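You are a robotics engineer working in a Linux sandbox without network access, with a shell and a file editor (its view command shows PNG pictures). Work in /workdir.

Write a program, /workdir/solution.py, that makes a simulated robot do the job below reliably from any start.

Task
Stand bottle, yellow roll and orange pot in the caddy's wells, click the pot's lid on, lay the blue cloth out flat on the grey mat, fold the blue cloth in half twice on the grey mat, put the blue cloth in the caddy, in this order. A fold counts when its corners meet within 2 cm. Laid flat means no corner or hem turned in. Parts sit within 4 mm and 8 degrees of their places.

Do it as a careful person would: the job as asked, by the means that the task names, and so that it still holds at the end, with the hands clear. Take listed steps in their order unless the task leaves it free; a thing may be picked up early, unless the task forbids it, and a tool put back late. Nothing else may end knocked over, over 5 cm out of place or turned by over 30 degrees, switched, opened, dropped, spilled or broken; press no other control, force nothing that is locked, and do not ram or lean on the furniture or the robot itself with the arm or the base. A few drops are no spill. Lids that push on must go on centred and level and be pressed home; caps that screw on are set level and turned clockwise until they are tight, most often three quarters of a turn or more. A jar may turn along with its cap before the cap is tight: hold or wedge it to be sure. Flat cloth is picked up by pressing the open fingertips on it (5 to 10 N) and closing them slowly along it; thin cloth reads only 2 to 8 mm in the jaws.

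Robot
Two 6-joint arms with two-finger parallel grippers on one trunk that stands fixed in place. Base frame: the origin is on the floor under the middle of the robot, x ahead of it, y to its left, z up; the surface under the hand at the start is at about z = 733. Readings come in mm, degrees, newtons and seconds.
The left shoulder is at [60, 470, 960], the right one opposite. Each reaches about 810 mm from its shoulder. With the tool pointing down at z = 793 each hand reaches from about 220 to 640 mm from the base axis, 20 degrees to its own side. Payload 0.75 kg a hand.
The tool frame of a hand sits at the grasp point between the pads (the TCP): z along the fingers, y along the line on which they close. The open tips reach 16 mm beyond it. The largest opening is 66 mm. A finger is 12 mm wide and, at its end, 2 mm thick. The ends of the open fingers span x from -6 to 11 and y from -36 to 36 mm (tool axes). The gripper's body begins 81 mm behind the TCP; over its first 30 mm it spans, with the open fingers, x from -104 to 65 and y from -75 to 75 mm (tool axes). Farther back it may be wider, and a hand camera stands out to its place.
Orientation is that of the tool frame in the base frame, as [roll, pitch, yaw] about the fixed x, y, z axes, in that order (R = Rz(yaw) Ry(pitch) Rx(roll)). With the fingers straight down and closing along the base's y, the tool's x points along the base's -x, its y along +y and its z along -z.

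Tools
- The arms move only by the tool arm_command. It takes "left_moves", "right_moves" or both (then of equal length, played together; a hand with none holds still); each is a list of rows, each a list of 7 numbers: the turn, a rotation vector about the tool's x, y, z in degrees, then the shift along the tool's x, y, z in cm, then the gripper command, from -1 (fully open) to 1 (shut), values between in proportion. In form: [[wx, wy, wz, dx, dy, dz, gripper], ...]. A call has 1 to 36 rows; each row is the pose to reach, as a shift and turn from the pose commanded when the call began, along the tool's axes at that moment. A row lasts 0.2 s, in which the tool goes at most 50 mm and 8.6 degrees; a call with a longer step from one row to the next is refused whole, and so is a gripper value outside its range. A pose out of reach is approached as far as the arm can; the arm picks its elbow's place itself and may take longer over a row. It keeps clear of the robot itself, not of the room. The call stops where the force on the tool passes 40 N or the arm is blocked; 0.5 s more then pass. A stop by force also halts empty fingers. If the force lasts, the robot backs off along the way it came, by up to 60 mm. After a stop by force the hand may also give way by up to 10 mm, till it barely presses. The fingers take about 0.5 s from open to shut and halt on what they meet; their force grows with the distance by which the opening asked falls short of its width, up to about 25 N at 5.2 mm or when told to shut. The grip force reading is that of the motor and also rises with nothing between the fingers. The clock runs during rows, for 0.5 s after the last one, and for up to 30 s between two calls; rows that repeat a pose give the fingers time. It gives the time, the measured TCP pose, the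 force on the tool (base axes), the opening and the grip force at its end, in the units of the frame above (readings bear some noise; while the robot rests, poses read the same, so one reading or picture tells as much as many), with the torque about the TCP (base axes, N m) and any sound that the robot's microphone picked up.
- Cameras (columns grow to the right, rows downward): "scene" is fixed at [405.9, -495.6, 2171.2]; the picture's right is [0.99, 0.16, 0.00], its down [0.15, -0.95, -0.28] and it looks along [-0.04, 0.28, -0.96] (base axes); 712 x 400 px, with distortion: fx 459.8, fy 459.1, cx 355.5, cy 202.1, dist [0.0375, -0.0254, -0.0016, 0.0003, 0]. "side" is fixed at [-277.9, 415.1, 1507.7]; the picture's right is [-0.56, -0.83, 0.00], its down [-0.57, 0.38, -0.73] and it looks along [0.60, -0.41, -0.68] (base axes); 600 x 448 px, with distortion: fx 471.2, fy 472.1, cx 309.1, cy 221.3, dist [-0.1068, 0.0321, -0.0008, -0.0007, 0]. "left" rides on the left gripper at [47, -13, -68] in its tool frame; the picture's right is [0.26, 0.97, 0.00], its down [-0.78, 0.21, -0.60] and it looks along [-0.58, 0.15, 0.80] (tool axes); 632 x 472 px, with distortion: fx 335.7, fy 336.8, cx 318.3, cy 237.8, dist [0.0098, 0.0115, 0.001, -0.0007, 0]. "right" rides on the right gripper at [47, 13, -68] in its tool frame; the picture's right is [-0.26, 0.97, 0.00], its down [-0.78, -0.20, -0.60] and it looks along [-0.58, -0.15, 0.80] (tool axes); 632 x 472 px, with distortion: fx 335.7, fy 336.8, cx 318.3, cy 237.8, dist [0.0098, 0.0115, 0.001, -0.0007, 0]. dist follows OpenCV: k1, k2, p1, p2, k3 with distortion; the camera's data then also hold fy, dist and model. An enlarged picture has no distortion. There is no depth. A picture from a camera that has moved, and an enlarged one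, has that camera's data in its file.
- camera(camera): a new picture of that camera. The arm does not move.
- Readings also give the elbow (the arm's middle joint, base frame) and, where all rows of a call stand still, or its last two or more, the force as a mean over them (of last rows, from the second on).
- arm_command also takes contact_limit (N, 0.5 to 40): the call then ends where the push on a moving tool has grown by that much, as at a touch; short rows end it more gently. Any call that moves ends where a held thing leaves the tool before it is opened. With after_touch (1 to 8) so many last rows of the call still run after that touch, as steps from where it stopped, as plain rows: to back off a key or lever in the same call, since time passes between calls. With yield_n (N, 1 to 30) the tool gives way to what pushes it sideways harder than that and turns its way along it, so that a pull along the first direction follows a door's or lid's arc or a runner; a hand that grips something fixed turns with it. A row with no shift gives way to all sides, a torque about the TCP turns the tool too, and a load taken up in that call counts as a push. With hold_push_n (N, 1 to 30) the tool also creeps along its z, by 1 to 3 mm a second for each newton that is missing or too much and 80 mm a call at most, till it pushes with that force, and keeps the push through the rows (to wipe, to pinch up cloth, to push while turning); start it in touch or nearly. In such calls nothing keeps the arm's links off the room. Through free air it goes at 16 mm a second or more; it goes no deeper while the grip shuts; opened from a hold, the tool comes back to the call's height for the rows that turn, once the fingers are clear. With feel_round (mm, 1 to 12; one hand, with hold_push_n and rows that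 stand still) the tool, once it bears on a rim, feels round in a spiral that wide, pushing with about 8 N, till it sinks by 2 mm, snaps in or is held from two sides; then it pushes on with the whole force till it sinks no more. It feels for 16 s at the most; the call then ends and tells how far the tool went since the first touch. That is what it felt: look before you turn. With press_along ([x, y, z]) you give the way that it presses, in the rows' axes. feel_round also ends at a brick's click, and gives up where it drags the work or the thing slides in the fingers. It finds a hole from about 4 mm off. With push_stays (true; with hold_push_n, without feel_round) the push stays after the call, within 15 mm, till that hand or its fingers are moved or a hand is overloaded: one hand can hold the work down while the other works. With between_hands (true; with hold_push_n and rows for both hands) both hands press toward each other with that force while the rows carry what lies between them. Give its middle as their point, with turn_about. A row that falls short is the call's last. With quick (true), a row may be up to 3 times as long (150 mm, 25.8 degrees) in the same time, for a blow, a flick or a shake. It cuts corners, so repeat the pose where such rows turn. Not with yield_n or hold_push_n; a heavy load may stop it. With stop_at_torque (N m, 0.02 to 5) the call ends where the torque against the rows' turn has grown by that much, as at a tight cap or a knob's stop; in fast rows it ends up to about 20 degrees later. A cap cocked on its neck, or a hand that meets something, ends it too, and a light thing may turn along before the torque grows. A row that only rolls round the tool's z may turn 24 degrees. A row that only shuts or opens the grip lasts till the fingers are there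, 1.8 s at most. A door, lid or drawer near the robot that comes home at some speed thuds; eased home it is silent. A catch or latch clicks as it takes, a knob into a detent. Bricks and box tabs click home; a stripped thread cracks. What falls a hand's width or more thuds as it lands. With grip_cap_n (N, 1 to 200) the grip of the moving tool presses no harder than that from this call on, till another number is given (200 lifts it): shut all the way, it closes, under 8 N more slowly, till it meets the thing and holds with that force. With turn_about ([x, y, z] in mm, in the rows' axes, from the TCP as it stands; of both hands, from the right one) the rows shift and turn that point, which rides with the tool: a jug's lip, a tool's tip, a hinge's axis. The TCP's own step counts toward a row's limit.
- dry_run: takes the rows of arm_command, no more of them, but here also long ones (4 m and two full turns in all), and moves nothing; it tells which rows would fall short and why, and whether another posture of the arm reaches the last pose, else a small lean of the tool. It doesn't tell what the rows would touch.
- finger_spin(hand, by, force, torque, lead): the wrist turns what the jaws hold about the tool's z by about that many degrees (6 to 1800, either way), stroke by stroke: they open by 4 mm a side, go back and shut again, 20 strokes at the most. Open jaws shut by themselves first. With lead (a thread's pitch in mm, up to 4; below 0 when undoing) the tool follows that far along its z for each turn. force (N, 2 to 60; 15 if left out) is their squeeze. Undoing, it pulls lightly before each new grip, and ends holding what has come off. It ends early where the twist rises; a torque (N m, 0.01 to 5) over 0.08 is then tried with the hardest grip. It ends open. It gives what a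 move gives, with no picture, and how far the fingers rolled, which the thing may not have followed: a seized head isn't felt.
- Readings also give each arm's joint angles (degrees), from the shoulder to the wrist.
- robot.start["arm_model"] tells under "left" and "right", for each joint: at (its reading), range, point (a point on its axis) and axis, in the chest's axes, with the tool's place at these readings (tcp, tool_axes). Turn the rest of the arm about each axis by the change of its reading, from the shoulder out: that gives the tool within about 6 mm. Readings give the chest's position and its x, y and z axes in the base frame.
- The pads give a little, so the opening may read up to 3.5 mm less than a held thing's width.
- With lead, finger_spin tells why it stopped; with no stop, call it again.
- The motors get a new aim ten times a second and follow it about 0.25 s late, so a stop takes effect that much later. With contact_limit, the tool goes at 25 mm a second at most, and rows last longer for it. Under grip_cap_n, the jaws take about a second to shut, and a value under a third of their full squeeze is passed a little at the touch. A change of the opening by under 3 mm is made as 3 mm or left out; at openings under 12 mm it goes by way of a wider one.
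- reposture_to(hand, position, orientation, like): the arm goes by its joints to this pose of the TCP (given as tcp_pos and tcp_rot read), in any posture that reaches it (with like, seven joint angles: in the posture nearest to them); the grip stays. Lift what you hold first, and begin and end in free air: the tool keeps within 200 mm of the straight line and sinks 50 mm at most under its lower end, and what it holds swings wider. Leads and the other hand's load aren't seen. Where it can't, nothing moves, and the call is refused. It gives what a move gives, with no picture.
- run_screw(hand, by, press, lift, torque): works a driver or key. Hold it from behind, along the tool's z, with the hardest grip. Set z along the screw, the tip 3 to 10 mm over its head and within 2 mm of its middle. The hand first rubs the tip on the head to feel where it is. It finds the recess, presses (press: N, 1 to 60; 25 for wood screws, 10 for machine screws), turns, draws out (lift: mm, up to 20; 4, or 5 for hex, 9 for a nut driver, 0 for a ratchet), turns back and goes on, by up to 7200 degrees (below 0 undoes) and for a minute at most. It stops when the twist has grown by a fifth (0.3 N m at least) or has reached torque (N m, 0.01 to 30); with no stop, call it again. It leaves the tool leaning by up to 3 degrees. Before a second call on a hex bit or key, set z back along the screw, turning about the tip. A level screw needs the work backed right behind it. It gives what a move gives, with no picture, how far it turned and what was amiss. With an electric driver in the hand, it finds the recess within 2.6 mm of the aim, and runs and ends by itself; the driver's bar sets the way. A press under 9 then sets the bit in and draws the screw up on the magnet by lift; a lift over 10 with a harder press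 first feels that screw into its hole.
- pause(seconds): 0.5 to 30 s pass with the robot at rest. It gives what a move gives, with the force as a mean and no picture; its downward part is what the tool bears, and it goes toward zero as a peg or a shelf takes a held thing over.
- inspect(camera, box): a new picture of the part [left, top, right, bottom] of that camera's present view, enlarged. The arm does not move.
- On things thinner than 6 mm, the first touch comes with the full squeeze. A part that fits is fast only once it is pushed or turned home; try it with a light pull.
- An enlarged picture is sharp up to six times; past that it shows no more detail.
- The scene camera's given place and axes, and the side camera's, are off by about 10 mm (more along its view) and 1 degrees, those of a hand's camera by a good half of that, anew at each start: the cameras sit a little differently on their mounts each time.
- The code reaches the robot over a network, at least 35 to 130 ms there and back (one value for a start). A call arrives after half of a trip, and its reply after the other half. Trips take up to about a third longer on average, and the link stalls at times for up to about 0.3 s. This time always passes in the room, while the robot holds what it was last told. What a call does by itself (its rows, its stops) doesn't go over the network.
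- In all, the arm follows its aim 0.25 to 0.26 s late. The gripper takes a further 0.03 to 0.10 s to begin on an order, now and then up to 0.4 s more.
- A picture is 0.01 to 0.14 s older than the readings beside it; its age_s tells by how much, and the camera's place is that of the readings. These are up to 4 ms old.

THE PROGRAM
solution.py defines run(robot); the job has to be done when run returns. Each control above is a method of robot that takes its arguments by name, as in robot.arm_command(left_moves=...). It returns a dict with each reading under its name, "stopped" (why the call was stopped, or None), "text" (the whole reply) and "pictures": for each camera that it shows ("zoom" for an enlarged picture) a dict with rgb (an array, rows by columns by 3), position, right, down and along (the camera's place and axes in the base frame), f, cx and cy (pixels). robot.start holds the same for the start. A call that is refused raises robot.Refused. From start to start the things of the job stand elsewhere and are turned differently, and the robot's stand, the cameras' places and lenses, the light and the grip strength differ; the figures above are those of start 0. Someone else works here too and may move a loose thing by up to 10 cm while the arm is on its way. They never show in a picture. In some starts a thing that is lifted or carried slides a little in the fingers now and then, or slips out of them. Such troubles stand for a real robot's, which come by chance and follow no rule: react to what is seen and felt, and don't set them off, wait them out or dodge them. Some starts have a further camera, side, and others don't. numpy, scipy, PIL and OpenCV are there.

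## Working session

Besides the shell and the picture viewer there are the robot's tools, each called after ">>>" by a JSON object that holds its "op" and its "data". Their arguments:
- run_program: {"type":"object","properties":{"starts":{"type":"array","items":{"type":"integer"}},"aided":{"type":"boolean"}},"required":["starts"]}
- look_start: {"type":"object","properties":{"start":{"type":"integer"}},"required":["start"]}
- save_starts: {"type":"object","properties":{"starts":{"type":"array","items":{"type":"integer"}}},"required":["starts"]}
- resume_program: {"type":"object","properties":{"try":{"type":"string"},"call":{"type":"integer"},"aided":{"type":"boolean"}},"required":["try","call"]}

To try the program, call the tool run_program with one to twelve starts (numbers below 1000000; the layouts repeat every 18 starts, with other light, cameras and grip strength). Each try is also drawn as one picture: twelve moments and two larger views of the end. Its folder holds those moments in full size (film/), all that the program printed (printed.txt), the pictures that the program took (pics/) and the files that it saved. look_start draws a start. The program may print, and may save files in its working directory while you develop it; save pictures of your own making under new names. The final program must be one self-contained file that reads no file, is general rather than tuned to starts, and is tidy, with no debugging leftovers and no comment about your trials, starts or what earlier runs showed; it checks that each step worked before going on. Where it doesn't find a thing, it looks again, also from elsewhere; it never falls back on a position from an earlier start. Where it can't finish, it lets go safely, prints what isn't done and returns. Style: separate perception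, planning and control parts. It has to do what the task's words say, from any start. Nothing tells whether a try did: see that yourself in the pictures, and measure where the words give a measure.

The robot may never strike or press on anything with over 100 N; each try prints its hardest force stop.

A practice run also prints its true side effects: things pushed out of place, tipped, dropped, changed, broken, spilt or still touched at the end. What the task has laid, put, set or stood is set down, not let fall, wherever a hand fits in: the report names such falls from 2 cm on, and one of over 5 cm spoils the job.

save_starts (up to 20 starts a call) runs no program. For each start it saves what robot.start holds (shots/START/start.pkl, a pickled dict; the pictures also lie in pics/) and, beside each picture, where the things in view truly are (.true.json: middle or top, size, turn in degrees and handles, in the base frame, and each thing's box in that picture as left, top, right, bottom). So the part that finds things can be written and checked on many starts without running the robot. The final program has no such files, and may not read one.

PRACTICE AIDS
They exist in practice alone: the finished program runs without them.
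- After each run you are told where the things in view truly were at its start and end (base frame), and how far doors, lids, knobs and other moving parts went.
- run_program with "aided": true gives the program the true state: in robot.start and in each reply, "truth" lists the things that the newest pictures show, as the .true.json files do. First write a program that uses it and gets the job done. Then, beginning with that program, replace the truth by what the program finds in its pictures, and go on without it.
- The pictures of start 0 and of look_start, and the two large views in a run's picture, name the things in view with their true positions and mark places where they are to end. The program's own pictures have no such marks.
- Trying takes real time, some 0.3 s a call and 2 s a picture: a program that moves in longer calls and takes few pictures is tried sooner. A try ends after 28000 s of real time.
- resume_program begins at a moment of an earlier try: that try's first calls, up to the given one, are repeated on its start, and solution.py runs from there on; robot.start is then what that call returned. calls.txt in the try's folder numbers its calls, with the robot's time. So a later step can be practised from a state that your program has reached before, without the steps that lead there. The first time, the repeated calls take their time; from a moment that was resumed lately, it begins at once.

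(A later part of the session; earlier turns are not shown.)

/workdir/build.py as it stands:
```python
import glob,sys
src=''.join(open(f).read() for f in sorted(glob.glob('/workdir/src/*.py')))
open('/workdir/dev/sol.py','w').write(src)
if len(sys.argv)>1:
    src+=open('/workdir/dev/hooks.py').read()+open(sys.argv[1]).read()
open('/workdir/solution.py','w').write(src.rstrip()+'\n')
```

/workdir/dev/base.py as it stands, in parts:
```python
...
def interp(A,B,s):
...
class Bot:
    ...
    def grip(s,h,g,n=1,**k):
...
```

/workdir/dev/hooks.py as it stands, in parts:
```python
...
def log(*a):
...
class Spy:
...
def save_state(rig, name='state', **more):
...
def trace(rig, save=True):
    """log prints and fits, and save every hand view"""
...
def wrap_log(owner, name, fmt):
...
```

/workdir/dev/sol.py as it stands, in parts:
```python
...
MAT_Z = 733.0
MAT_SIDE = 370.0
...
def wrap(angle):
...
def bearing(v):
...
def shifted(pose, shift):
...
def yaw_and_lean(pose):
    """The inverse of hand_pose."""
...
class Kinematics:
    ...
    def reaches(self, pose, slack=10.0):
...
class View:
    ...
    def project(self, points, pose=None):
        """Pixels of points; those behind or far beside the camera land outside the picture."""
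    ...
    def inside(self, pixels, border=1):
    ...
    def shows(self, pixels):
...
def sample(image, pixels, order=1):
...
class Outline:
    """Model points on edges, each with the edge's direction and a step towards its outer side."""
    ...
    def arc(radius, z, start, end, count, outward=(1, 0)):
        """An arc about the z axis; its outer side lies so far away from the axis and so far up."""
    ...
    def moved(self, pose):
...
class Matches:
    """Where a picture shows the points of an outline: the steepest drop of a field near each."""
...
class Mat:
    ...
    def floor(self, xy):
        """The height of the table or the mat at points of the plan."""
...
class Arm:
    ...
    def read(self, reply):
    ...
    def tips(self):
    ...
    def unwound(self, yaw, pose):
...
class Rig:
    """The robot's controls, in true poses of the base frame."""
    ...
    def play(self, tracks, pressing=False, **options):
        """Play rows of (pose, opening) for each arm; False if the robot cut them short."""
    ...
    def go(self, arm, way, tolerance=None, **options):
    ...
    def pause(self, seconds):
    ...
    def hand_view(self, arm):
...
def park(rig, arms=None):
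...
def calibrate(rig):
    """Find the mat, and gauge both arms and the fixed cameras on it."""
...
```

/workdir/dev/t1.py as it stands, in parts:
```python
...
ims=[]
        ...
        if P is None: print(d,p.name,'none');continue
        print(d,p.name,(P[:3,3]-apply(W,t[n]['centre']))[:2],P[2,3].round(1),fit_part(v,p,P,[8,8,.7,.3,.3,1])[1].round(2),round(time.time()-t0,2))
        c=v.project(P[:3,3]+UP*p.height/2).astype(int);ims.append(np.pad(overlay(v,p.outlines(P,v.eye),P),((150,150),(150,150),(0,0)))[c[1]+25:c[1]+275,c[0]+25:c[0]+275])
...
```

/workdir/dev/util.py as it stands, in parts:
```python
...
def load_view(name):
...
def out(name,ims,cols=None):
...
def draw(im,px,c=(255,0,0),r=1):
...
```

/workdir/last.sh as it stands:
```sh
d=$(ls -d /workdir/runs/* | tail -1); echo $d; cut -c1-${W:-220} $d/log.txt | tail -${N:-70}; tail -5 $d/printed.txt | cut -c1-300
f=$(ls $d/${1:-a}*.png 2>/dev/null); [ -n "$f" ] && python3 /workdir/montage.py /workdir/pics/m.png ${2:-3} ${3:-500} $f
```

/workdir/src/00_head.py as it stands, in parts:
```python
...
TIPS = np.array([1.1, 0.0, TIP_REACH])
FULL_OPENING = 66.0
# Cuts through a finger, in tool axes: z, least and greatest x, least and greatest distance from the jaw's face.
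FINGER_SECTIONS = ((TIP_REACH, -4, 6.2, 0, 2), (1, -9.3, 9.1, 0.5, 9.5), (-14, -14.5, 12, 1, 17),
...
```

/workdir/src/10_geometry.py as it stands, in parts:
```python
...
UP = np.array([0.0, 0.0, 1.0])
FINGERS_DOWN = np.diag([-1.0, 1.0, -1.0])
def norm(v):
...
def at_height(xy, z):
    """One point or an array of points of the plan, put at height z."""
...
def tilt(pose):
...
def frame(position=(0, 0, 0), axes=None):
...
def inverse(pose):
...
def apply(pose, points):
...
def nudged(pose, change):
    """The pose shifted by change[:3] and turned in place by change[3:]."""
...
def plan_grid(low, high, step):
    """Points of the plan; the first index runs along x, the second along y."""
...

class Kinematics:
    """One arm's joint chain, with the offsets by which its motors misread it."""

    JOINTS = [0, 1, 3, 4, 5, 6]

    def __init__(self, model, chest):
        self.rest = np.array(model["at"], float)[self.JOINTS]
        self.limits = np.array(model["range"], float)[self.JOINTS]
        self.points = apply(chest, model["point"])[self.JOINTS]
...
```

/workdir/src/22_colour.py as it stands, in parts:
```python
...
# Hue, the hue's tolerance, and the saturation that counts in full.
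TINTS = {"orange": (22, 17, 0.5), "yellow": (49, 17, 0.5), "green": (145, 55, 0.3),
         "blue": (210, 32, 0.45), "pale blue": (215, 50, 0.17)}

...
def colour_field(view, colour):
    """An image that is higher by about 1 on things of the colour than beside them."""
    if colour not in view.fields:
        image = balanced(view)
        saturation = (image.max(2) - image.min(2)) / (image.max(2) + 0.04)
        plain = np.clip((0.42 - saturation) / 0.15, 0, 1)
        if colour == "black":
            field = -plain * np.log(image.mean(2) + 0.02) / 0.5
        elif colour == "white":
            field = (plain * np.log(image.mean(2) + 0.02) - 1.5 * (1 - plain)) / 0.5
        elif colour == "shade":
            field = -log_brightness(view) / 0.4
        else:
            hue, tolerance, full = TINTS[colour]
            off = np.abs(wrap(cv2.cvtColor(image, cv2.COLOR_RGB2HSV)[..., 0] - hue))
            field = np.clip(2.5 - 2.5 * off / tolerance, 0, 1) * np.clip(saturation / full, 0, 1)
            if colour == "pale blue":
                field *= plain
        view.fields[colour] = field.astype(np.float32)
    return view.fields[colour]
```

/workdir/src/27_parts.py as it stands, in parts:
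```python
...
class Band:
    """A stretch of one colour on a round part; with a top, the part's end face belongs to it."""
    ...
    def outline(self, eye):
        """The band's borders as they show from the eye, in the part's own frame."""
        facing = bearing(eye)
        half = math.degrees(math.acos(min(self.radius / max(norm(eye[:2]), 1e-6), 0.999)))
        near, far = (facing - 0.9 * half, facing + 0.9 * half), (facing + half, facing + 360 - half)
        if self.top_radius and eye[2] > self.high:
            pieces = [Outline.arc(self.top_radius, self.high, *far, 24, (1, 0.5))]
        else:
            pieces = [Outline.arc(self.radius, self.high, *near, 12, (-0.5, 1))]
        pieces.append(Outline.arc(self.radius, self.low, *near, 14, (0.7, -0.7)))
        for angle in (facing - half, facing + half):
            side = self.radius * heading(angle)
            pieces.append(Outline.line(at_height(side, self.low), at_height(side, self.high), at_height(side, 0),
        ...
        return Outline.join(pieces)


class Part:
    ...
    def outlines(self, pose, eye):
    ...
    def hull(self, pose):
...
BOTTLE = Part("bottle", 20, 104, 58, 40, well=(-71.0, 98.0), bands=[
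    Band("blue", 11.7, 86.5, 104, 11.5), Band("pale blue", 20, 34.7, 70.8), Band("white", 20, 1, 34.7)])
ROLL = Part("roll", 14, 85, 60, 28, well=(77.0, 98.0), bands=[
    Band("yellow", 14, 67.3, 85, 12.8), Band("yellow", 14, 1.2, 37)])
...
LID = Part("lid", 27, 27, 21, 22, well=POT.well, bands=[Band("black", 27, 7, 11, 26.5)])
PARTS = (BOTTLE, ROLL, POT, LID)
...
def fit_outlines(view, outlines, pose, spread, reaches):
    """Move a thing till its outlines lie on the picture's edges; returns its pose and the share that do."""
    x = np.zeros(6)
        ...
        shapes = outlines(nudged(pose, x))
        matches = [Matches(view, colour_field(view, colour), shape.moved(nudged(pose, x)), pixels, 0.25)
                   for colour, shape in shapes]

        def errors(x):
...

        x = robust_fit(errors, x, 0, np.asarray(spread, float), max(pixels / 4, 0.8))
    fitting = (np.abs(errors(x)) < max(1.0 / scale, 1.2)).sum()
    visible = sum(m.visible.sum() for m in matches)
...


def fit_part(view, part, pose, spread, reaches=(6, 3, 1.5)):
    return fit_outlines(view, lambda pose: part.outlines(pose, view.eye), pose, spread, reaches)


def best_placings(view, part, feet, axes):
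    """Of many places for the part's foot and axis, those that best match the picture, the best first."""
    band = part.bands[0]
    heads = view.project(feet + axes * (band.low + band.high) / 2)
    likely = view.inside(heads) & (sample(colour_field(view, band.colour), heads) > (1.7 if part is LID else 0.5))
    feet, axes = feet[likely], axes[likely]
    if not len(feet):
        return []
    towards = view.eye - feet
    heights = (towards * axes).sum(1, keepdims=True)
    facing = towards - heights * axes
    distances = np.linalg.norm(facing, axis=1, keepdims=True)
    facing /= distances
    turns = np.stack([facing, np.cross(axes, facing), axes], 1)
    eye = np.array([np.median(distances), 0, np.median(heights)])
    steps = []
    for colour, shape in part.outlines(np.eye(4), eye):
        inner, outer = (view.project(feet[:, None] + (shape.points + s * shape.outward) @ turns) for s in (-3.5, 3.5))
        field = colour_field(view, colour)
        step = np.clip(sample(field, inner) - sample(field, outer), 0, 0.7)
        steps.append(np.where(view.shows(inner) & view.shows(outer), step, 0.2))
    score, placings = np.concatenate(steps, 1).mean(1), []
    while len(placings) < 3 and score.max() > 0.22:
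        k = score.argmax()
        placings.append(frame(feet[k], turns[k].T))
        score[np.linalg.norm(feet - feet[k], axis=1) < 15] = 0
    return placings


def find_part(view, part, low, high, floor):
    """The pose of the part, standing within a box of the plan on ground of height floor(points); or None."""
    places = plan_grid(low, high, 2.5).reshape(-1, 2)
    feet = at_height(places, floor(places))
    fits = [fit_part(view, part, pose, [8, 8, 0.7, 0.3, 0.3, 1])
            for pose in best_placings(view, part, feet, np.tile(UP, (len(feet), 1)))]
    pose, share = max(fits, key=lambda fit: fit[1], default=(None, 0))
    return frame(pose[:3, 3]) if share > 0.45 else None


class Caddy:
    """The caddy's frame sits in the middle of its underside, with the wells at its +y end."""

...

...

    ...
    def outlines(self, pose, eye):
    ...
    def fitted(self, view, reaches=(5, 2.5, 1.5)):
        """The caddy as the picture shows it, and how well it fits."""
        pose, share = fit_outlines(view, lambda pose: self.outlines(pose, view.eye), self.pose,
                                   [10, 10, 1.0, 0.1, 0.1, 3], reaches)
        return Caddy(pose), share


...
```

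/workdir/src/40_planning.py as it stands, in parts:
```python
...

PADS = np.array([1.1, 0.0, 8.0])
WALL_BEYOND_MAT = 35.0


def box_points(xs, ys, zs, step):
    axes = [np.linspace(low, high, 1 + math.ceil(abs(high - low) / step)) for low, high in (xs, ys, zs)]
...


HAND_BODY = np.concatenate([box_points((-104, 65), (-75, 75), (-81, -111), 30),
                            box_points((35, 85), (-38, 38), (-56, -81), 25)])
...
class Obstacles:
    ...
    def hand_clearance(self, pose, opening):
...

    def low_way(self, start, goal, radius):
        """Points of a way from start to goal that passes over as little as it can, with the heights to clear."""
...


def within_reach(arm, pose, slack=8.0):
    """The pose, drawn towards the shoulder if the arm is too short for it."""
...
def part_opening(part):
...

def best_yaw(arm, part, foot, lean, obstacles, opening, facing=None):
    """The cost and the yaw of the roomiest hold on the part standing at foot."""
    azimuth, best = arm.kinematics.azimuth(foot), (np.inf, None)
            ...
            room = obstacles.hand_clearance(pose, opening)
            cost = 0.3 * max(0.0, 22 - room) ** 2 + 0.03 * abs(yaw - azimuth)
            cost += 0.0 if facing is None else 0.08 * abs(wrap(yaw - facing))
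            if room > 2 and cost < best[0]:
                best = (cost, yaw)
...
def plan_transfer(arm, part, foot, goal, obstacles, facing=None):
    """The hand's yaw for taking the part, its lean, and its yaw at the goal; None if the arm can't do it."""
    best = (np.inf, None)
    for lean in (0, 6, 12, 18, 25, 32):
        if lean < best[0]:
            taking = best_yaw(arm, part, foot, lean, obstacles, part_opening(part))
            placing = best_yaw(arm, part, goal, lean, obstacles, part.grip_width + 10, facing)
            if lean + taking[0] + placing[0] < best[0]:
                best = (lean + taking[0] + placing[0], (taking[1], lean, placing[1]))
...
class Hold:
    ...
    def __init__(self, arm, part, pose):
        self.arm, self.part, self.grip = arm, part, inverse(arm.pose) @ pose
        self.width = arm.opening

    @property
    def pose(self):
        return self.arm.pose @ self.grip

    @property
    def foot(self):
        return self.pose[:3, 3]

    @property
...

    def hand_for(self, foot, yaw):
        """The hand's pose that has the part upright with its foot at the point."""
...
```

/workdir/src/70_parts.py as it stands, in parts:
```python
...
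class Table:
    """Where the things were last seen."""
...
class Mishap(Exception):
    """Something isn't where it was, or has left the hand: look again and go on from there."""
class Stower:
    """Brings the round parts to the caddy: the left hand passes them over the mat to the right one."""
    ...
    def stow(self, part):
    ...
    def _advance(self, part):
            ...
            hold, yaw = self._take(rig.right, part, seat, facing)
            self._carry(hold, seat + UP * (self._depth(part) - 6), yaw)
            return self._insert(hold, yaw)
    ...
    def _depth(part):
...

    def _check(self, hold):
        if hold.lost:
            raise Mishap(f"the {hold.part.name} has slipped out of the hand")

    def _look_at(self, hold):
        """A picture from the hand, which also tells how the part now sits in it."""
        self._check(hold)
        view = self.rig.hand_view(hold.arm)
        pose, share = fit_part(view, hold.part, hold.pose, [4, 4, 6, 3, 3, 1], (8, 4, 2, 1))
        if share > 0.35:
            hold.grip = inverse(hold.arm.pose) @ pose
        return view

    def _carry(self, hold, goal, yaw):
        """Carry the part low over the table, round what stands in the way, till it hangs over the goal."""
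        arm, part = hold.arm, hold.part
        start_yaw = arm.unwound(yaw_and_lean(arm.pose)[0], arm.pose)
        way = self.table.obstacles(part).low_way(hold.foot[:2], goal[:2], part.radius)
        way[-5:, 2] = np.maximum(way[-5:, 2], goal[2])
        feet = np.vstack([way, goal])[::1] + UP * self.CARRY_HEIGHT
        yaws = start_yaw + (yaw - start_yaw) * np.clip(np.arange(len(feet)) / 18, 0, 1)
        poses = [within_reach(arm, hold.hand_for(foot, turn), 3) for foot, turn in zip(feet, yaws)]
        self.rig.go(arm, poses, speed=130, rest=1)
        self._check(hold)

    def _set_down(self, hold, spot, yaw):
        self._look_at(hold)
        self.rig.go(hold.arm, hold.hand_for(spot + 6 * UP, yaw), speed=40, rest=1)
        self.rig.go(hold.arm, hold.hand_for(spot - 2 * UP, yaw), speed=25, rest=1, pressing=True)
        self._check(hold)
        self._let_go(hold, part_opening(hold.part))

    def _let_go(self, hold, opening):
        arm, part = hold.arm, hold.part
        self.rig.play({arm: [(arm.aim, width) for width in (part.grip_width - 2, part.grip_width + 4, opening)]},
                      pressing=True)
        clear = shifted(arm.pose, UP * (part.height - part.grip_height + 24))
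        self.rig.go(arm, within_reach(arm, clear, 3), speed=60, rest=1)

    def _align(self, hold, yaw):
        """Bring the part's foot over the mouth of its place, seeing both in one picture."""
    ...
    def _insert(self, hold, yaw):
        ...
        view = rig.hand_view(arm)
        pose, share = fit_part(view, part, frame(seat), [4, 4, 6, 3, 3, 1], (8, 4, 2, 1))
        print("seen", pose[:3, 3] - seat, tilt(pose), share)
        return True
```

>>> {"op": "resume_program", "data": {"try": "016_start1", "call": 30, "aided": true}}

```text
start 1: the program ran to its end; ended at 81 s after 37 calls; force stops 0; side effects: sk bottle is still touched; picture: runs/017_start1/film.png
truly, at the start (base frame, mm): caddy middle [464.0, -336.0, 745.0], turned 50.0 degrees; small cleaner bottle middle [307.0, 428.0, 782.0], turned 63.0 degrees; bag roll middle [372.0, 295.0, 772.0], turned 105.0 degrees; shard pot middle [396.0, 380.0, 760.0], turned -47.0 degrees; shard pot lid middle [486.0, 284.0, 743.0], turned 111.0 degrees; blue cloth middle [630.0, 314.0, 751.0], its own corners [[656.0, 418.0, 731.0], [650.0, 329.0, 731.0], [580.0, 196.0, 734.0], [553.0, 328.0, 731.0]], 26% lying open; grey mat top [475.0, 29.0, 733.0], turned -90.0 degrees; caddy top [491.0, -358.0, 734.0], turned 50.0 degrees
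truly, at the end (base frame, mm): caddy middle [464.0, -336.0, 745.0], turned 50.0 degrees; small cleaner bottle middle [297.0, 135.0, 809.0], turned 68.0 degrees; bag roll middle [372.0, 295.0, 772.0], turned 105.0 degrees; shard pot middle [396.0, 380.0, 760.0], turned -47.0 degrees; shard pot lid middle [486.0, 284.0, 743.0], turned 111.0 degrees; blue cloth middle [630.0, 314.0, 751.0], its own corners [[656.0, 418.0, 731.0], [650.0, 329.0, 731.0], [580.0, 196.0, 734.0], [553.0, 328.0, 731.0]], 26% lying open; grey mat top [475.0, 29.0, 733.0], turned -90.0 degrees; caddy top [491.0, -358.0, 734.0], turned 50.0 degrees; green tablet carton middle [128.0, -555.0, 738.0], turned -2.0 degrees
```

```bash
cd /workdir; N=90 bash last.sh none
```

```text
/workdir/runs/017_start1
shut 60.6 open 38.4 grip 26.8 F [ 0.2 -0.2  2.4] tips [307.3 428.5 779.3] [307.0, 427.0, 782.0] 0 rel [ 1.1 -1.5 13.3]
wait 62.2 open 38.4 grip 27.5 F [0.1 0.1 2.4] tips [307.2 428.6 779.3] [307.0, 427.0, 782.0] 0 rel [ 1.  -1.6 13.3]
up 63.2 open 38.4 grip 26.9 F [-0.4 -0.6 -3.3] tips [305.3 430.2 791.6] [305.0, 429.0, 794.0] 1 rel [ 1.2 -1.3 13.6]
up 64.5 open 31.2 grip 3.3 F [-1.  -0.4  2.8] tips [305.7 429.8 813. ] [297.0, 430.0, 783.0] 4 rel [ 9.7 -1.4 46.1]
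up 65.7 open 22.1 grip 26.9 F [-0.8 -0.7 -3.1] tips [304.6 429.6 841.6] [294.0, 431.0, 808.0] 6 rel [11.5 -0.5 49.7]
wait 68.3 open 22.1 grip 27.2 F [-0.1 -0.3 -2.8] tips [305.2 429.8 841.9] [295.0, 431.0, 809.0] 6 rel [11.2 -0.6 49. ]
wait 70.9 open 22.1 grip 27.0 F [ 0.  -0.6 -2.7] tips [305.7 429.8 842.5] [295.0, 431.0, 809.0] 6 rel [11.8 -0.7 49.5]
wait 73.5 open 22.1 grip 27.0 F [ 0.2 -0.5 -2.4] tips [306.2 429.8 842.8] [296.0, 430.0, 810.0] 6 rel [11.2 -1.6 48.8]
side 75.0 open 22.1 grip 27.2 F [-2.4  1.5 -1.8] tips [306.7 371.7 843.7] [296.0, 373.0, 811.0] 6 rel [11.8 -0.7 48.7]
side 76.4 open 22.1 grip 27.8 F [-2.6  1.6 -1. ] tips [305.7 310.9 843.9] [295.0, 313.0, 811.0] 6 rel [12.  -0.  48.9]
side 77.8 open 22.1 grip 26.5 F [-1.8  2.6 -1.4] tips [307.  251.4 842.3] [296.0, 254.0, 809.0] 6 rel [12.3  0.3 49.3]
side 79.3 open 22.1 grip 27.4 F [-1.9  2.2 -2.1] tips [305.7 192.6 841.7] [295.0, 195.0, 809.0] 6 rel [12.   0.  48.7]
side 80.8 open 21.8 grip 27.3 F [-1.9  1.7 -2. ] tips [308.3 132.7 841.5] [297.0, 135.0, 809.0] 6 rel [12.6 -0.1 48.6]
```

```bash
cd /workdir; ls runs/017_start1/h*.png | tr '\n' ' '; python3 dev/hv.py 017_ "[43,47,49,51,61,67]"
```

```text
runs/017_start1/h036.png runs/017_start1/h038.png runs/017_start1/h043.png runs/017_start1/h045.png runs/017_start1/h047.png runs/017_start1/h049.png runs/017_start1/h051.png runs/017_start1/h053.png runs/017_start1/h055.png runs/017_start1/h057.png runs/017_start1/h059.png runs/017_start1/h061.png runs/017_start1/h063.png runs/017_start1/h065.png runs/017_start1/h067.png 
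```

View /workdir/pics/m.png

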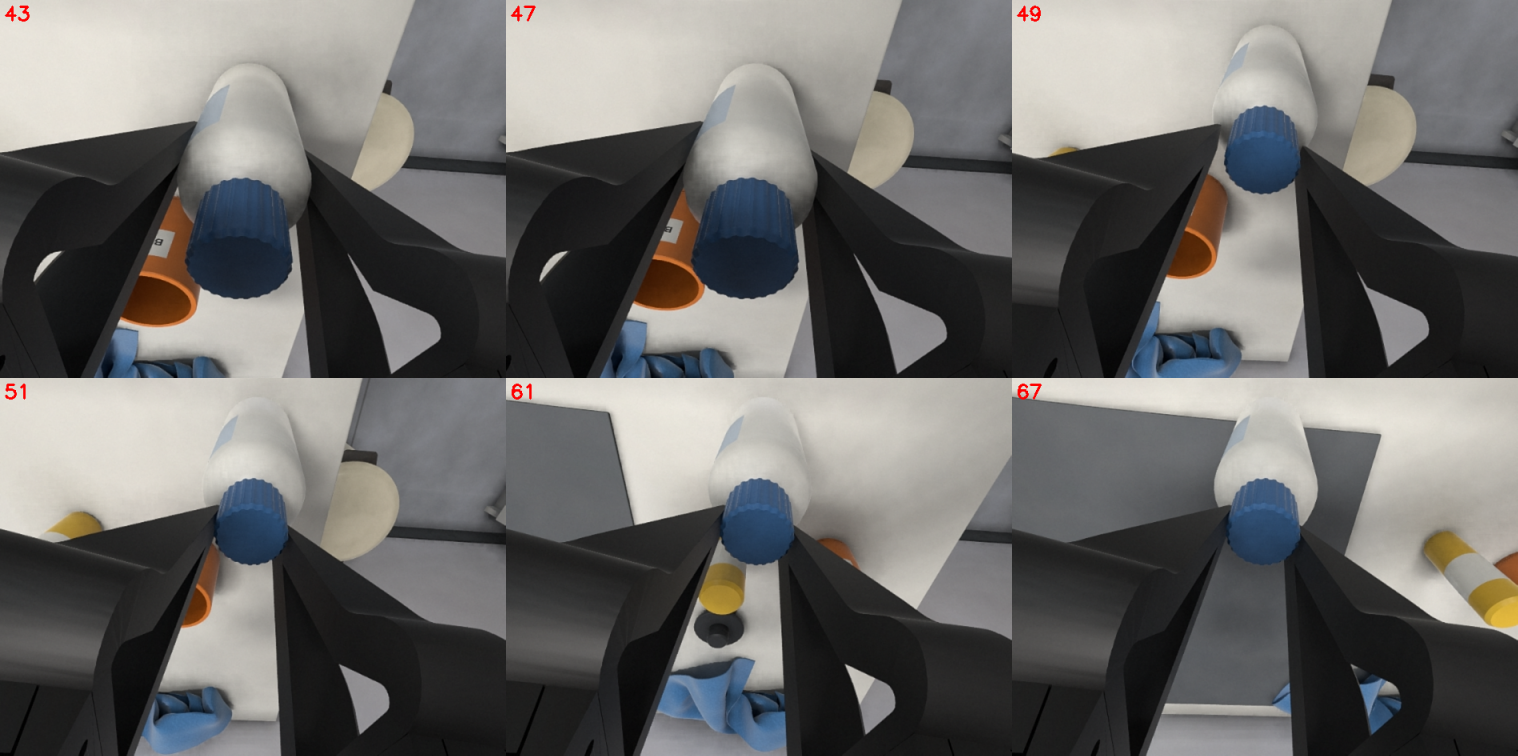

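```bash
cd /workdir; python3 - <<'E'
s=open('src/27_parts.py').read()
s=s.replace('''bands=[
    Band("blue", 11.7, 86.5, 104, 11.5), Band("pale blue", 20, 34.7, 70.8), Band("white", 20, 1, 34.7)])''','''
              bands=[Band("blue", 11.7, 86.5, 104, 11.5), Band("white", 20, 1, 75)])''').replace("98.0), \n","98.0),\n")
s=s.replace('''        else:
            pieces = [Outline.arc(self.radius, self.high, *near, 12, (-0.5, 1))]
''','''        else:
            pieces = [] if self.colour == "white" else [Outline.arc(self.radius, self.high, *near, 12, (-0.5, 1))]
''')
a=s.index('    fitting = (np.abs');b=s.index('def fit_part')
s=s[:a]+'''    # White may stand against white, so its edges help the fit but don't count in the share.
    sure = [(m, apply(nudged(pose, x), shape.points)) for m, (colour, shape) in zip(matches, shapes) if colour != "white"]
    fitting = sum((np.abs(m.errors(points)) < max(0.8 / scale, 1.2)).sum() for m, points in sure)
    return nudged(pose, x), fitting / sum(max(m.visible.sum(), 0.4 * len(m.visible)) for m, _ in sure)


'''+s[b:]
a=s.index('def best_placings');b=s.index('class Caddy')
s=s[:a]+'''def best_placings(view, part, feet, axes):
    """Of many places for the part's foot and axis, the few that best match the picture."""
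    band = part.bands[0]
    heads = view.project(feet + axes * (band.low + band.high) / 2)
    likely = view.inside(heads) & (sample(colour_field(view, band.colour), heads) > (1.7 if part is LID else 0.5))
    feet, axes = feet[likely], axes[likely]
    heights = ((view.eye - feet) * axes).sum(1)
    facing = view.eye - feet - heights[:, None] * axes
    distances = np.linalg.norm(facing, axis=1)
    facing /= distances[:, None]
    turns = np.stack([facing, np.cross(axes, facing), axes], 1)
    aspects = np.round(8 * band.radius / np.maximum(distances, band.radius)) + 10 * (heights > part.height)
    score = np.zeros(len(feet))
    for aspect in np.unique(aspects):
        alike, steps = aspects == aspect, []
        eye = np.array([np.median(distances[alike]), 0, np.median(heights[alike])])
        for colour, shape in part.outlines(np.eye(4), eye):
            inner, outer = (view.project(feet[alike, None] + (shape.points + s * shape.outward) @ turns[alike])
                            for s in (-3.0, 3.0))
            field = colour_field(view, colour)
            step = np.clip(sample(field, inner) - sample(field, outer), 0, 0.7)
            steps.append(np.where(view.shows(inner) & view.shows(outer), step, 0.25).mean(1))
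        score[alike] = np.average(steps, 0, [2.0, 1.0][:len(steps)])
    placings = []
    while len(placings) < 3 and score.max(initial=0) > 0.25:
        k = score.argmax()
        placings.append(frame(feet[k], turns[k].T))
        score[np.linalg.norm(feet - feet[k], axis=1) < 15] = 0
    return placings


def best_fit(view, part, poses, spread, least_share=0.58):
    pose, share = max((fit_part(view, part, pose, spread) for pose in poses), key=lambda fit: fit[1], default=(None, 0))
    return pose if share > least_share else None


def find_part(view, part, low, high, floor):
    """The pose of the part, standing within a box of the plan on ground of height floor(points); or None."""
    places = plan_grid(low, high, 2.5).reshape(-1, 2)
    feet = at_height(places, floor(places))
    pose = best_fit(view, part, best_placings(view, part, feet, np.tile(UP, (len(feet), 1))), [8, 8, 0.4, 0.2, 0.2, 1])
    return None if pose is None else frame(pose[:3, 3])


def find_held(view, part, hand, expected):
    """The pose of a part between the fingers, where it may have slid and swung; or None."""
    spread = [3, 3, 4, 3, 3, 1]
    pose = best_fit(view, part, [expected], spread, 0.7)
    if pose is None:
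        swings, heights, offsets = box_points((-80, 80), (part.grip_height - 12, part.height + 12), (-12, 12), 3).T
        axes = -np.stack([np.sin(np.radians(swings)), 0 * swings, np.cos(np.radians(swings))], 1)
        feet = PADS - heights[:, None] * axes + offsets[:, None] * np.cross(axes, [0, 1, 0])
        placings = best_placings(view, part, apply(hand, feet), axes @ hand[:3, :3].T)
        pose = best_fit(view, part, [expected] + placings, spread, 0.45)
    return pose


'''+s[b:]
open('src/27_parts.py','w').write(s)
s=open('src/40_planning.py').read()
a=s.index('def box_points');b=s.index('HAND_BODY =');bp=s[a:b];s=s[:a]+s[b:]
s=s.replace("PADS = np.array([1.1, 0.0, 8.0])\n","").replace("35.0\n\n\nHAND","35.0\nHAND")
open('src/40_planning.py','w').write(s)
s=open('src/10_geometry.py').read();s=s.replace('class Kinematics:',bp+'class Kinematics:');open('src/10_geometry.py','w').write(s)
s=open('src/00_head.py').read();s=s.replace("FULL_OPENING = 66.0\n","PADS = np.array([1.1, 0.0, 8.0])\nFULL_OPENING = 66.0\n");open('src/00_head.py','w').write(s)
s=open('src/22_colour.py').read()
s=s.replace('''(145, 55, 0.3),
         "blue": (210, 32, 0.45), "pale blue": (215, 50, 0.17)}''','''(145, 55, 0.3), "blue": (210, 32, 0.45)}''').replace('''            if colour == "pale blue":
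                field *= plain
''','').replace('''(plain * np.log(image.mean(2) + 0.02) - 1.5 * (1 - plain)) / 0.5''','''(plain * np.log(image.mean(2) + 0.02) - 1.5 * (1 - plain)) / 0.4''')
open('src/22_colour.py','w').write(s)
E
python3 build.py; cat > dev/t3.py <<'E'
from util import *
import time
st=pickle.load(open('runs/016_start1/state.pkl','rb'));mount=st['arms'][0][2];ims=[]
for f in['017_start1/h%03d'%n for n in(43,47,49,51,61,67)]+['016_start1/h044']:
    v=load_view('runs/'+f);H=v.pose@inverse(mount);exp=H@frame([1.1,0,66],FINGERS_DOWN);t=time.time()
    P=find_held(v,BOTTLE,H,exp);im=v.rgb.copy()
    if P is not None:
        print(f,apply(inverse(H)@P,[0,0,52]),round(tilt(P),1),round(fit_part(v,BOTTLE,P,[3,3,4,3,3,1])[1],2),round(time.time()-t,1))
        for c,s in BOTTLE.outlines(P,v.eye): draw(im,v.project(apply(P,s.points)))
    else: print(f,None)
    ims.append(im[:400,130:500])
out('m',ims,4)
E
python3 dev/t3.py; python3 dev/t1.py | grep bottle
```

```text
017_start1/h043 [ 0.1  0.3 14.9] 0.7 0.93 0.2
017_start1/h047 [-0.   0.3 15. ] 1.2 0.95 0.1
017_start1/h049 [-16.3   1.1  31.8] 35.9 0.75 0.5
017_start1/h051 [ 2.4  1.8 48.2] 8.2 0.97 0.5
017_start1/h061 [ 0.5  1.6 45.4] 12.7 0.97 0.5
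017_start1/h067 [11.8  0.3 51.2] 7.0 0.97 0.5
016_start1/h044 [22.5  1.6 23.6] 44.5 1.0 0.4
runs/005_start1/ bottle [ 2.6 -5.3] 729.8 0.79 0.15
runs/005_start5/ bottle [ 0.2 -3.4] 729.9 0.75 0.17
runs/005_start8/ bottle [ 1.4 -4. ] 729.8 0.73 0.16
```

```bash
cd /workdir; python3 - <<'E'
s=open('src/27_parts.py').read()
s=s.replace('''        matches = [Matches(view, colour_field(view, colour), shape.moved(nudged(pose, x)), pixels, 0.25)
                   for colour, shape in shapes]''','''        matches = [Matches(view, colour_field(view, colour), shape.moved(nudged(pose, x)), pixels,
                           0.08 if colour == "white" else 0.25, either_way=colour == "white") for colour, shape in shapes]''')
s=s.replace('''            step = np.clip(sample(field, inner) - sample(field, outer), 0, 0.7)
''','''            step = np.clip(sample(field, inner) - sample(field, outer), 0, 0.7)
''')
open('src/27_parts.py','w').write(s)
E
python3 build.py; python3 dev/t3.py
```

```text
017_start1/h043 [-0.1  0.4 14.9] 0.6 0.95 0.1
017_start1/h047 [-0.1  0.4 15. ] 1.1 1.0 0.1
017_start1/h049 [-16.3   0.9  32. ] 35.7 0.77 0.5
017_start1/h051 [-34.3   0.8  27.9] 66.1 0.67 0.5
017_start1/h061 [ 0.5  1.6 45.4] 12.7 0.91 0.6
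017_start1/h067 [11.8  0.3 51.2] 7.0 1.0 0.5
016_start1/h044 [22.5  1.6 23.6] 44.5 1.0 0.4
```

View /workdir/pics/m.png

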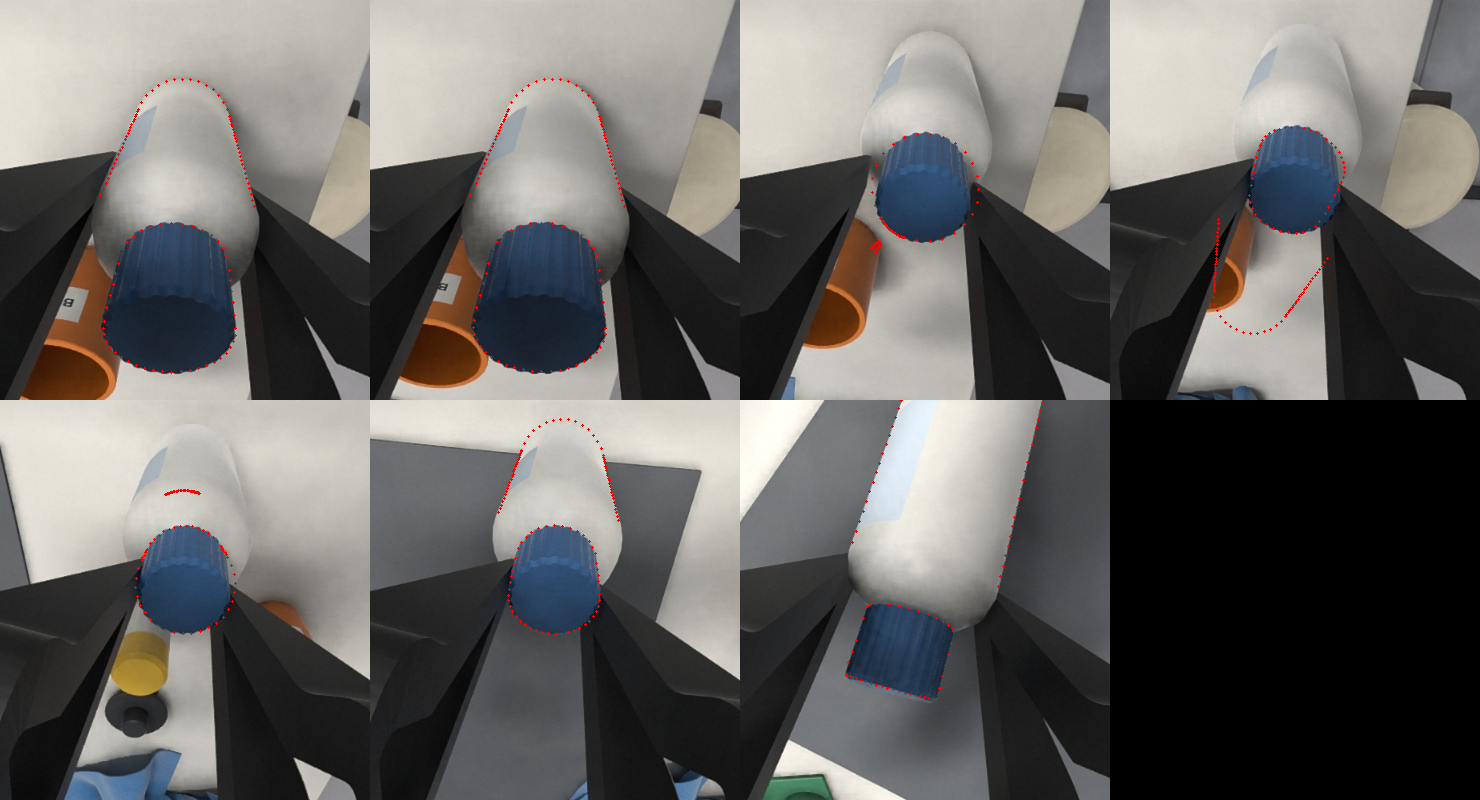

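```bash
cd /workdir; python3 - <<'E'
s=open('src/27_parts.py').read()
a=s.index('    # White may stand');b=s.index('def fit_part')
s=s[:a]+'''    pose, tolerance = nudged(pose, x), max(0.7 / scale, 1.2)
    return pose, [(np.abs(m.errors(apply(pose, shape.points))) < tolerance).sum() / max(m.visible.sum(), 0.4 * len(m.visible))
                  for m, (_, shape) in zip(matches, shapes)]


'''+s[b:]
s=s.replace("returns its pose and the share that do.","returns its pose and each one's share on edges.")
s=s.replace('''            step = np.clip(sample(field, inner) - sample(field, outer), 0, 0.7)
''','''            step = sample(field, inner) - sample(field, outer)
            step = np.clip(4 * np.abs(step) if colour == "white" else step, 0, 0.7)
''')
s=s.replace("while len(placings) < 3 and","while len(placings) < count and").replace("def best_placings(view, part, feet, axes):","def best_placings(view, part, feet, axes, count=3):")
s=s.replace('''    pose, share = max((fit_part(view, part, pose, spread) for pose in poses), key=lambda fit: fit[1], default=(None, 0))
    return pose if share > least_share else None''','''    """The pose, fitted from any of these, that shows best; the part's first band must show well."""
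    fits = [fit_part(view, part, pose, spread) for pose in poses]
    fits = [(np.mean(shares), pose) for pose, shares in fits if shares[0] > least_share]
    return max(fits, key=lambda fit: fit[0], default=(0, None))[1]''')
s=s.replace("axes @ hand[:3, :3].T)","axes @ hand[:3, :3].T, 8)")
s=s.replace('''        pose, share = fit_outlines(view, lambda pose: self.outlines(pose, view.eye), self.pose,
                                   [10, 10, 1.0, 0.1, 0.1, 3], reaches)
        return Caddy(pose), share''','''        pose, shares = fit_outlines(view, lambda pose: self.outlines(pose, view.eye), self.pose,
                                    [10, 10, 1.0, 0.1, 0.1, 3], reaches)
        return Caddy(pose), np.average(shares, weights=(2, 1))''')
s=s.replace('''        near, far = (facing''','''        if self.colour == "white" and half < 35:
            return Outline.arc(self.radius, self.high, facing - 120, facing + 120, 24)
        near, far = (facing''')
open('src/27_parts.py','w').write(s)
E
sed -i 's/round(fit_part(v,BOTTLE,P,\[3,3,4,3,3,1\])\[1\],2)/np.round(fit_part(v,BOTTLE,P,[3,3,4,3,3,1])[1],2).tolist()/' dev/t3.py;  sed -i 's/fit_part(v,p,P,\[8,8,.7,.3,.3,1\])\[1\].round(2)/np.round(fit_part(v,p,P,[8,8,.7,.3,.3,1])[1],2).tolist()/' dev/t1.py
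python3 build.py; python3 dev/t1.py; python3 dev/t3.py
```

```text
runs/005_start1/ bottle [ 2.8 -5.3] 729.8 [0.73, 0.61] 0.15
runs/005_start1/ roll [ 1.6 -2.9] 730.0 [0.85, 0.81] 0.1
runs/005_start1/ pot [ 1.7 -3.7] 729.8 [0.89] 0.13
runs/005_start1/ lid [ 0.3 -3.3] 730.0 [0.65] 0.12
caddy [1.3 4. ] 724.8300013083519 -0.4205709052838609 0.9111111111111111 0.35901904106140137
runs/005_start5/ bottle [ 0.2 -3.4] 729.9 [0.65, 0.89] 0.17
runs/005_start5/ roll [ 1.7 -2.5] 730.1 [0.62, 0.48] 0.1
runs/005_start5/ pot [-1.  -2.7] 730.0 [0.95] 0.11
runs/005_start5/ lid [ 0.8 -3.9] 730.0 [0.75] 0.14
caddy [-0.8  2.4] 725.5283348828146 0.09801586963578446 0.8663580246913579 0.3634028434753418
runs/005_start8/ bottle [ 1.5 -4.1] 729.8 [0.67, 0.84] 0.15
runs/005_start8/ roll [ 2.7 -3.2] 730.0 [0.85, 0.81] 0.1
runs/005_start8/ pot [ 2.6 -5.1] 729.8 [0.87] 0.13
runs/005_start8/ lid [ 0.4 -6. ] 730.0 [0.6] 0.14
caddy [0.5 3.3] 723.1476290225345 0.09694992076753983 0.9111111111111111 0.319488525390625
017_start1/h043 [-0.1  0.4 14.9] 0.6 [0.93, 0.88] 0.2
017_start1/h047 [-0.1  0.4 15. ] 1.1 [0.98, 0.85] 0.2
017_start1/h049 [10.   0.4 47.5] 4.3 [0.65, 0.9] 0.7
017_start1/h051 [11.3  0.6 51.4] 6.4 [0.86, 0.61] 0.6
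017_start1/h061 [11.1  0.6 51.8] 6.2 [0.96, 0.48] 0.6
017_start1/h067 [11.8  0.3 51.2] 7.0 [0.97, 0.74] 0.6
016_start1/h044 [22.5  1.6 23.6] 44.5 [0.98, 1.0] 0.5
```

```bash
cd /workdir; sed -i 's/max(0.7 \/ scale, 1.2)/max(0.7 \/ scale, 1.6)/' src/27_parts.py; python3 - <<'E'
s=open('src/70_parts.py').read()
a=s.index('    def _check(');b=s.index('    def _let_go(')
s=s[:a]+'''    def _check(self, hold):
        if hold.lost:
            raise Mishap(f"the {hold.part.name} has slipped out of the hand")

    def _look_at(self, hold):
        """A picture from the hand, which also tells how the part now sits in it."""
        self._check(hold)
        view = self.rig.hand_view(hold.arm)
        pose = find_held(view, hold.part, hold.arm.pose, hold.pose)
        if pose is not None:
            hold.grip = inverse(hold.arm.pose) @ pose
        return view

    def _carry(self, hold, goal, yaw):
        """Carry the part low, round what stands in the way and watching it, till it hangs over the goal."""
        arm, part = hold.arm, hold.part
        obstacles = self.table.obstacles(part)
        start_yaw = arm.unwound(yaw_and_lean(arm.pose)[0], arm.pose)
        way = obstacles.low_way(hold.foot[:2], goal, part.radius)
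        for foot, share in zip(way + UP * self.CARRY_HEIGHT, np.linspace(-1.5, 1, len(way))):
            turn = start_yaw + (yaw - start_yaw) * max(share, 0.0)
            self.rig.go(arm, within_reach(arm, hold.hand_for(foot, turn), 3), speed=120)
            self._look_at(hold)
            if hold.loose:
                self._put_aside(hold, obstacles)

    def _put_aside(self, hold, obstacles):
        """Right a part that has slid in the fingers and stand it on the nearest free spot, to grip it anew."""
        arm, part = hold.arm, hold.part
        self.rig.pause(0.6)
        self._look_at(hold)
        spot = obstacles.free_spot(hold.foot[:2], part.radius)
        top = max(obstacles.top(hold.foot[:2], part.radius + 5), obstacles.top(spot[:2], part.radius + 5))
        yaw = righting_yaw(hold, spot, obstacles)
        rise = max(0.0, top + 12 - part.hull(hold.pose)[:, 2].min())
        way = [shifted(arm.aim, rise * UP), hold.hand_for(at_height(hold.foot, top + 14), yaw_and_lean(arm.aim)[0]),
               hold.hand_for(at_height(spot, top + 14), yaw)]
        self.rig.go(arm, [within_reach(arm, pose, 3) for pose in way], speed=80, rest=1)
        self._set_down(hold, spot, yaw)
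        raise Mishap(f"the {part.name} slid in the fingers and was set down")

    def _set_down(self, hold, spot, yaw):
        for _ in range(3):
            self.rig.go(hold.arm, hold.hand_for(spot + 7 * UP, yaw), speed=50, rest=1)
            self._look_at(hold)
            if tilt(hold.pose) < 3 and hold.foot[2] > spot[2] + 2:
                break
        self.rig.go(hold.arm, hold.hand_for(spot - 2 * UP, yaw), speed=25, rest=1, pressing=True)
        self._check(hold)
        self._let_go(hold, part_opening(hold.part) + 8 * hold.loose)

'''+s[b:]
s=s.replace('''        self.rig.play({arm: [(arm.aim, width) for width in (part.grip_width - 2, part.grip_width + 4, opening)]},
                      pressing=True)
        clear = shifted(arm.pose, UP * (part.height - part.grip_height + 24))
''','''        self.rig.play({arm: [(arm.aim, width) for width in (arm.opening, arm.opening + 6, opening)]}, pressing=True)
        clear = shifted(arm.pose, UP * (hold.foot[2] + part.height + 16 - arm.tips[2]))
''')
s=s.replace("self._carry(hold, seat + UP * (self._depth(part) - 6), yaw)","self._carry(hold, seat + UP * self._depth(part), yaw)")
s=s.replace('''        pose, share = fit_part(view, part, frame(seat), [4, 4, 6, 3, 3, 1], (8, 4, 2, 1))
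        print("seen", pose[:3, 3] - seat, tilt(pose), share)''','''        pose, share = fit_part(view, part, frame(seat), [4, 4, 6, 3, 3, 1], (8, 4, 2, 1))
        print("seen", pose[:3, 3] - seat, tilt(pose), share, rig.reply["text"] if part is LID else "")''')
open('src/70_parts.py','w').write(s)

s=open('src/40_planning.py').read()
a=s.index('    def low_way');b=s.index('def within_reach')
s=s[:a]+'''    def low_way(self, start, goal, radius, leg=45.0):
        """Stops on a way from start to goal that passes over as little as it can, at the heights to clear."""
        share = np.linspace(0, 1, 17)[:, None]
        vias = np.concatenate([[[(start + goal[:2]) / 2]], plan_grid((270, -460), (620, 470), 25).reshape(-1, 1, 2)])
        ways = np.concatenate([start + share[:-1] * (vias - start), vias + share * (goal[:2] - vias)], 1)
        steps = np.linalg.norm(np.diff(ways, axis=1, prepend=ways[:, :1]), axis=2)
        ends = np.minimum(np.linalg.norm(ways - start, axis=2), np.linalg.norm(ways - goal[:2], axis=2))
        tops = np.array([self.top(way, radius + np.minimum(3 + 0.5 * end, 22)[:, None]) for way, end in zip(ways, ends)])
        best = (steps * (1 + (tops - MAT_Z) / 6)).sum(1).argmin()
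        gone, tops = np.cumsum(steps[best]), tops[best]
        tops[-1] = max(tops[-1], goal[2])
        stops = np.linspace(0, gone[-1], 2 + int(gone[-1] / leg))
        return np.array([[*(np.interp(stop, gone, ways[best, :, k]) for k in (0, 1)),
                          tops[np.abs(gone - stop) < stops[1] + 5].max()] for stop in stops])

    def free_spot(self, near, radius):
        """The nearest place where a part stands clear of all else, wholly on the mat or wholly off it."""
        spots = (near + plan_grid((-200, -200), (201, 201), 8)).reshape(-1, 2)
        local = self.mat.local(spots)
        free = (self.top(spots, radius + 30) == MAT_Z) & (np.abs(np.abs(local).max(1) - MAT_SIDE / 2) > radius + 4)
        free &= (spots[:, 0] > 275) & (local[:, 0] < 120) & (np.abs(local[:, 1]) < 430)
        spot = spots[(np.linalg.norm(spots - near, axis=1) + 1000 * ~free).argmin()]
        return at_height(spot, self.mat.floor(spot))


'''+s[b:]
s=s.replace('''    best = (np.inf, None)
    for lean in (0, 6,''','''    best, broadside = (np.inf, None), bearing(goal - foot) + 90
    for lean in (0, 6,''').replace("obstacles, part_opening(part))\n","obstacles, part_opening(part), broadside)\n").replace("part.grip_width + 10, facing)","part.grip_width + 10,\n                               broadside if facing is None else facing)")
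s=s.replace("opening, facing=None):\n    \"\"\"The cost","opening, facing):\n    \"\"\"The cost").replace('''            cost = 0.3 * max(0.0, 22 - room) ** 2 + 0.03 * abs(yaw - azimuth)
            cost += 0.0 if facing is None else 0.08 * abs(wrap(yaw - facing))
''','''            cost = 0.3 * max(0.0, 22 - room) ** 2 + 0.03 * abs(yaw - azimuth) + 0.08 * abs(wrap(yaw - facing))
''')
s=s.replace('''        self.width = arm.opening
''','''        self.first_grip = self.grip
''').replace('''    def hand_for(''','''    @property
    def loose(self):
        """Whether the part has slid or swung too far to be trusted."""
        swung = math.degrees(math.acos(min(1.0, self.grip[:3, 2] @ self.first_grip[:3, 2])))
        at_pads = [apply(inverse(grip), PADS) for grip in (self.grip, self.first_grip)]
        return swung > 12 or norm(at_pads[0][:2]) > 6 or at_pads[0][2] - at_pads[1][2] > 8

    def hand_for(''')
s+='''def righting_yaw(hold, spot, obstacles):
    """The yaw nearest to the present one at which the hand can stand its part on the spot."""
    arm = hold.arm
    now = yaw_and_lean(arm.aim)[0]
    for turn in sorted(range(-150, 151, 10), key=abs):
        pose = hold.hand_for(spot, now + turn)
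        if arm.kinematics.reaches(pose) and obstacles.hand_clearance(pose, arm.opening + 20) > 4:
            return now + turn
    return now


'''
open('src/40_planning.py','w').write(s)
E
cat > dev/e10.py <<'E'
def run(robot):
    robot=Spy(robot);rig=Rig(robot);mat=calibrate(rig);save_state(rig,mat=(mat.centre,mat.yaw));trace(rig);F=[]
    def keep(v,shapes,pose):
        F.append((robot.n,[(c,s.moved(pose).points) for c,s in shapes]));pickle.dump(F,open('fits.pkl','wb'))
    def fh(r,v,part,H,exp):
        if r is None: return robot.n,'NOT SEEN'
        keep(v,part.outlines(r,v.eye),r)
        if norm(r[:3,3]-exp[:3,3])>1.5: return robot.n,part.name,'foot',r[:3,3],'pads',apply(inverse(r),apply(H,PADS)),'tilt %.1f'%tilt(r)
    def fp(r,v,part,*a):
        if v.focal[0]<400:
            if r is None: return robot.n,'NOT SEEN'
            keep(v,part.outlines(r,v.eye),r);return robot.n,part.name,r[:3,3]
    def fc(r,c,v,*a):
        if v.focal[0]<400:
            keep(v,c.outlines(r[0].pose,v.eye),r[0].pose);return robot.n,r[0].pose[:3,3],'%.1f %.2f'%(bearing(r[0].pose[:2,0]),r[1])
    wrap_log(None,'find_held',fh);wrap_log(None,'find_part',fp);wrap_log(Caddy,'fitted',fc)
    table=Table(rig,mat);st=Stower(rig,table)
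    try:
        for p in PARTS:
            st.stow(p);log(p.name,'done',robot.n,round(time.time()-robot.t0))
    except Failure as e: log('FAIL',e)
    park(rig);save_state(rig,'stowed',mat=(mat.centre,mat.yaw),caddy=table.caddy.pose)
E
python3 build.py dev/e10.py
```

```text
(no output)
```

>>> {"op": "run_program", "data": {"starts": [1], "aided": true}}

```text
start 1: the program ran to its end; ended at 170 s after 151 calls; force stops 0; side effects: sk bottle is still touched; picture: runs/018_start1/film.png
truly, at the start (base frame, mm): caddy middle [464.0, -336.0, 745.0], turned 50.0 degrees; small cleaner bottle middle [307.0, 428.0, 782.0], turned 63.0 degrees; bag roll middle [372.0, 295.0, 772.0], turned 105.0 degrees; shard pot middle [396.0, 380.0, 760.0], turned -47.0 degrees; shard pot lid middle [486.0, 284.0, 743.0], turned 111.0 degrees; blue cloth middle [630.0, 314.0, 751.0], its own corners [[656.0, 418.0, 731.0], [650.0, 329.0, 731.0], [580.0, 196.0, 734.0], [553.0, 328.0, 731.0]], 26% lying open; grey mat top [475.0, 29.0, 733.0], turned -90.0 degrees; caddy top [491.0, -358.0, 734.0], turned 50.0 degrees
truly, at the end (base frame, mm): caddy middle [464.0, -336.0, 745.0], turned 50.0 degrees; small cleaner bottle middle [150.0, -219.0, 998.0], turned 126.0 degrees; bag roll middle [372.0, 295.0, 772.0], turned 105.0 degrees; shard pot middle [396.0, 380.0, 760.0], turned -47.0 degrees; shard pot lid middle [486.0, 284.0, 743.0], turned 111.0 degrees; blue cloth middle [630.0, 314.0, 751.0], its own corners [[656.0, 418.0, 731.0], [650.0, 329.0, 731.0], [580.0, 196.0, 734.0], [553.0, 328.0, 731.0]], 26% lying open; grey mat top [475.0, 29.0, 733.0], turned -90.0 degrees; caddy top [491.0, -358.0, 734.0], turned 50.0 degrees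; green tablet carton middle [128.0, -555.0, 738.0], turned -2.0 degrees; blue tablet carton middle [268.0, -555.0, 738.0], turned 3.0 degrees
truly, parts that move: white order box left lid wing turns from 90 (shut) to 0 (open) degrees: 0 at the start, 0 to 0 on the way, 0 at the end
```

```bash
cd /workdir; N=110 W=170 bash last.sh none
```

```text
/workdir/runs/018_start1
saved state at call 30 real 41
     .find_part 35 bottle [306.4 431.  729. ]
     .find_part 37 bottle [306.6 430.9 728.9]
     .find_held 43 bottle foot [301.9 431.7 742.5] pads [-0.3 -0.1 59.2] tilt 1.3
     .find_held 45 bottle foot [325.2 388.9 728.2] pads [18.6 -2.2 79.1] tilt 2.5
53 the bottle slid in the fingers and was set down; looking again
     .find_part 59 bottle [316.3 389.  729.2]
     .find_part 62 bottle [316.5 389.2 728.9]
     .find_held 68 bottle foot [313.2 390.1 742.2] pads [-0.7 -0.6 59.6] tilt 1.0
     .find_part 97 bottle [336.3  -1.7 732.5]
     .find_part 103 bottle [335.8  -1.8 732.4]
     .find_held 113 bottle foot [321.9 -85.5 732.1] pads [ 6.1  0.7 71. ] tilt 1.5
121 the bottle slid in the fingers and was set down; looking again
     .find_part 127 bottle [319.2 -83.7 732.8]
     .find_part 131 bottle [319.1 -83.8 732.8]
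     .fitted 150 [ 467.  -333.9  731.8] 49.9 0.19
FAIL the caddy is not where it was
saved stowed at call 151 real 178
```

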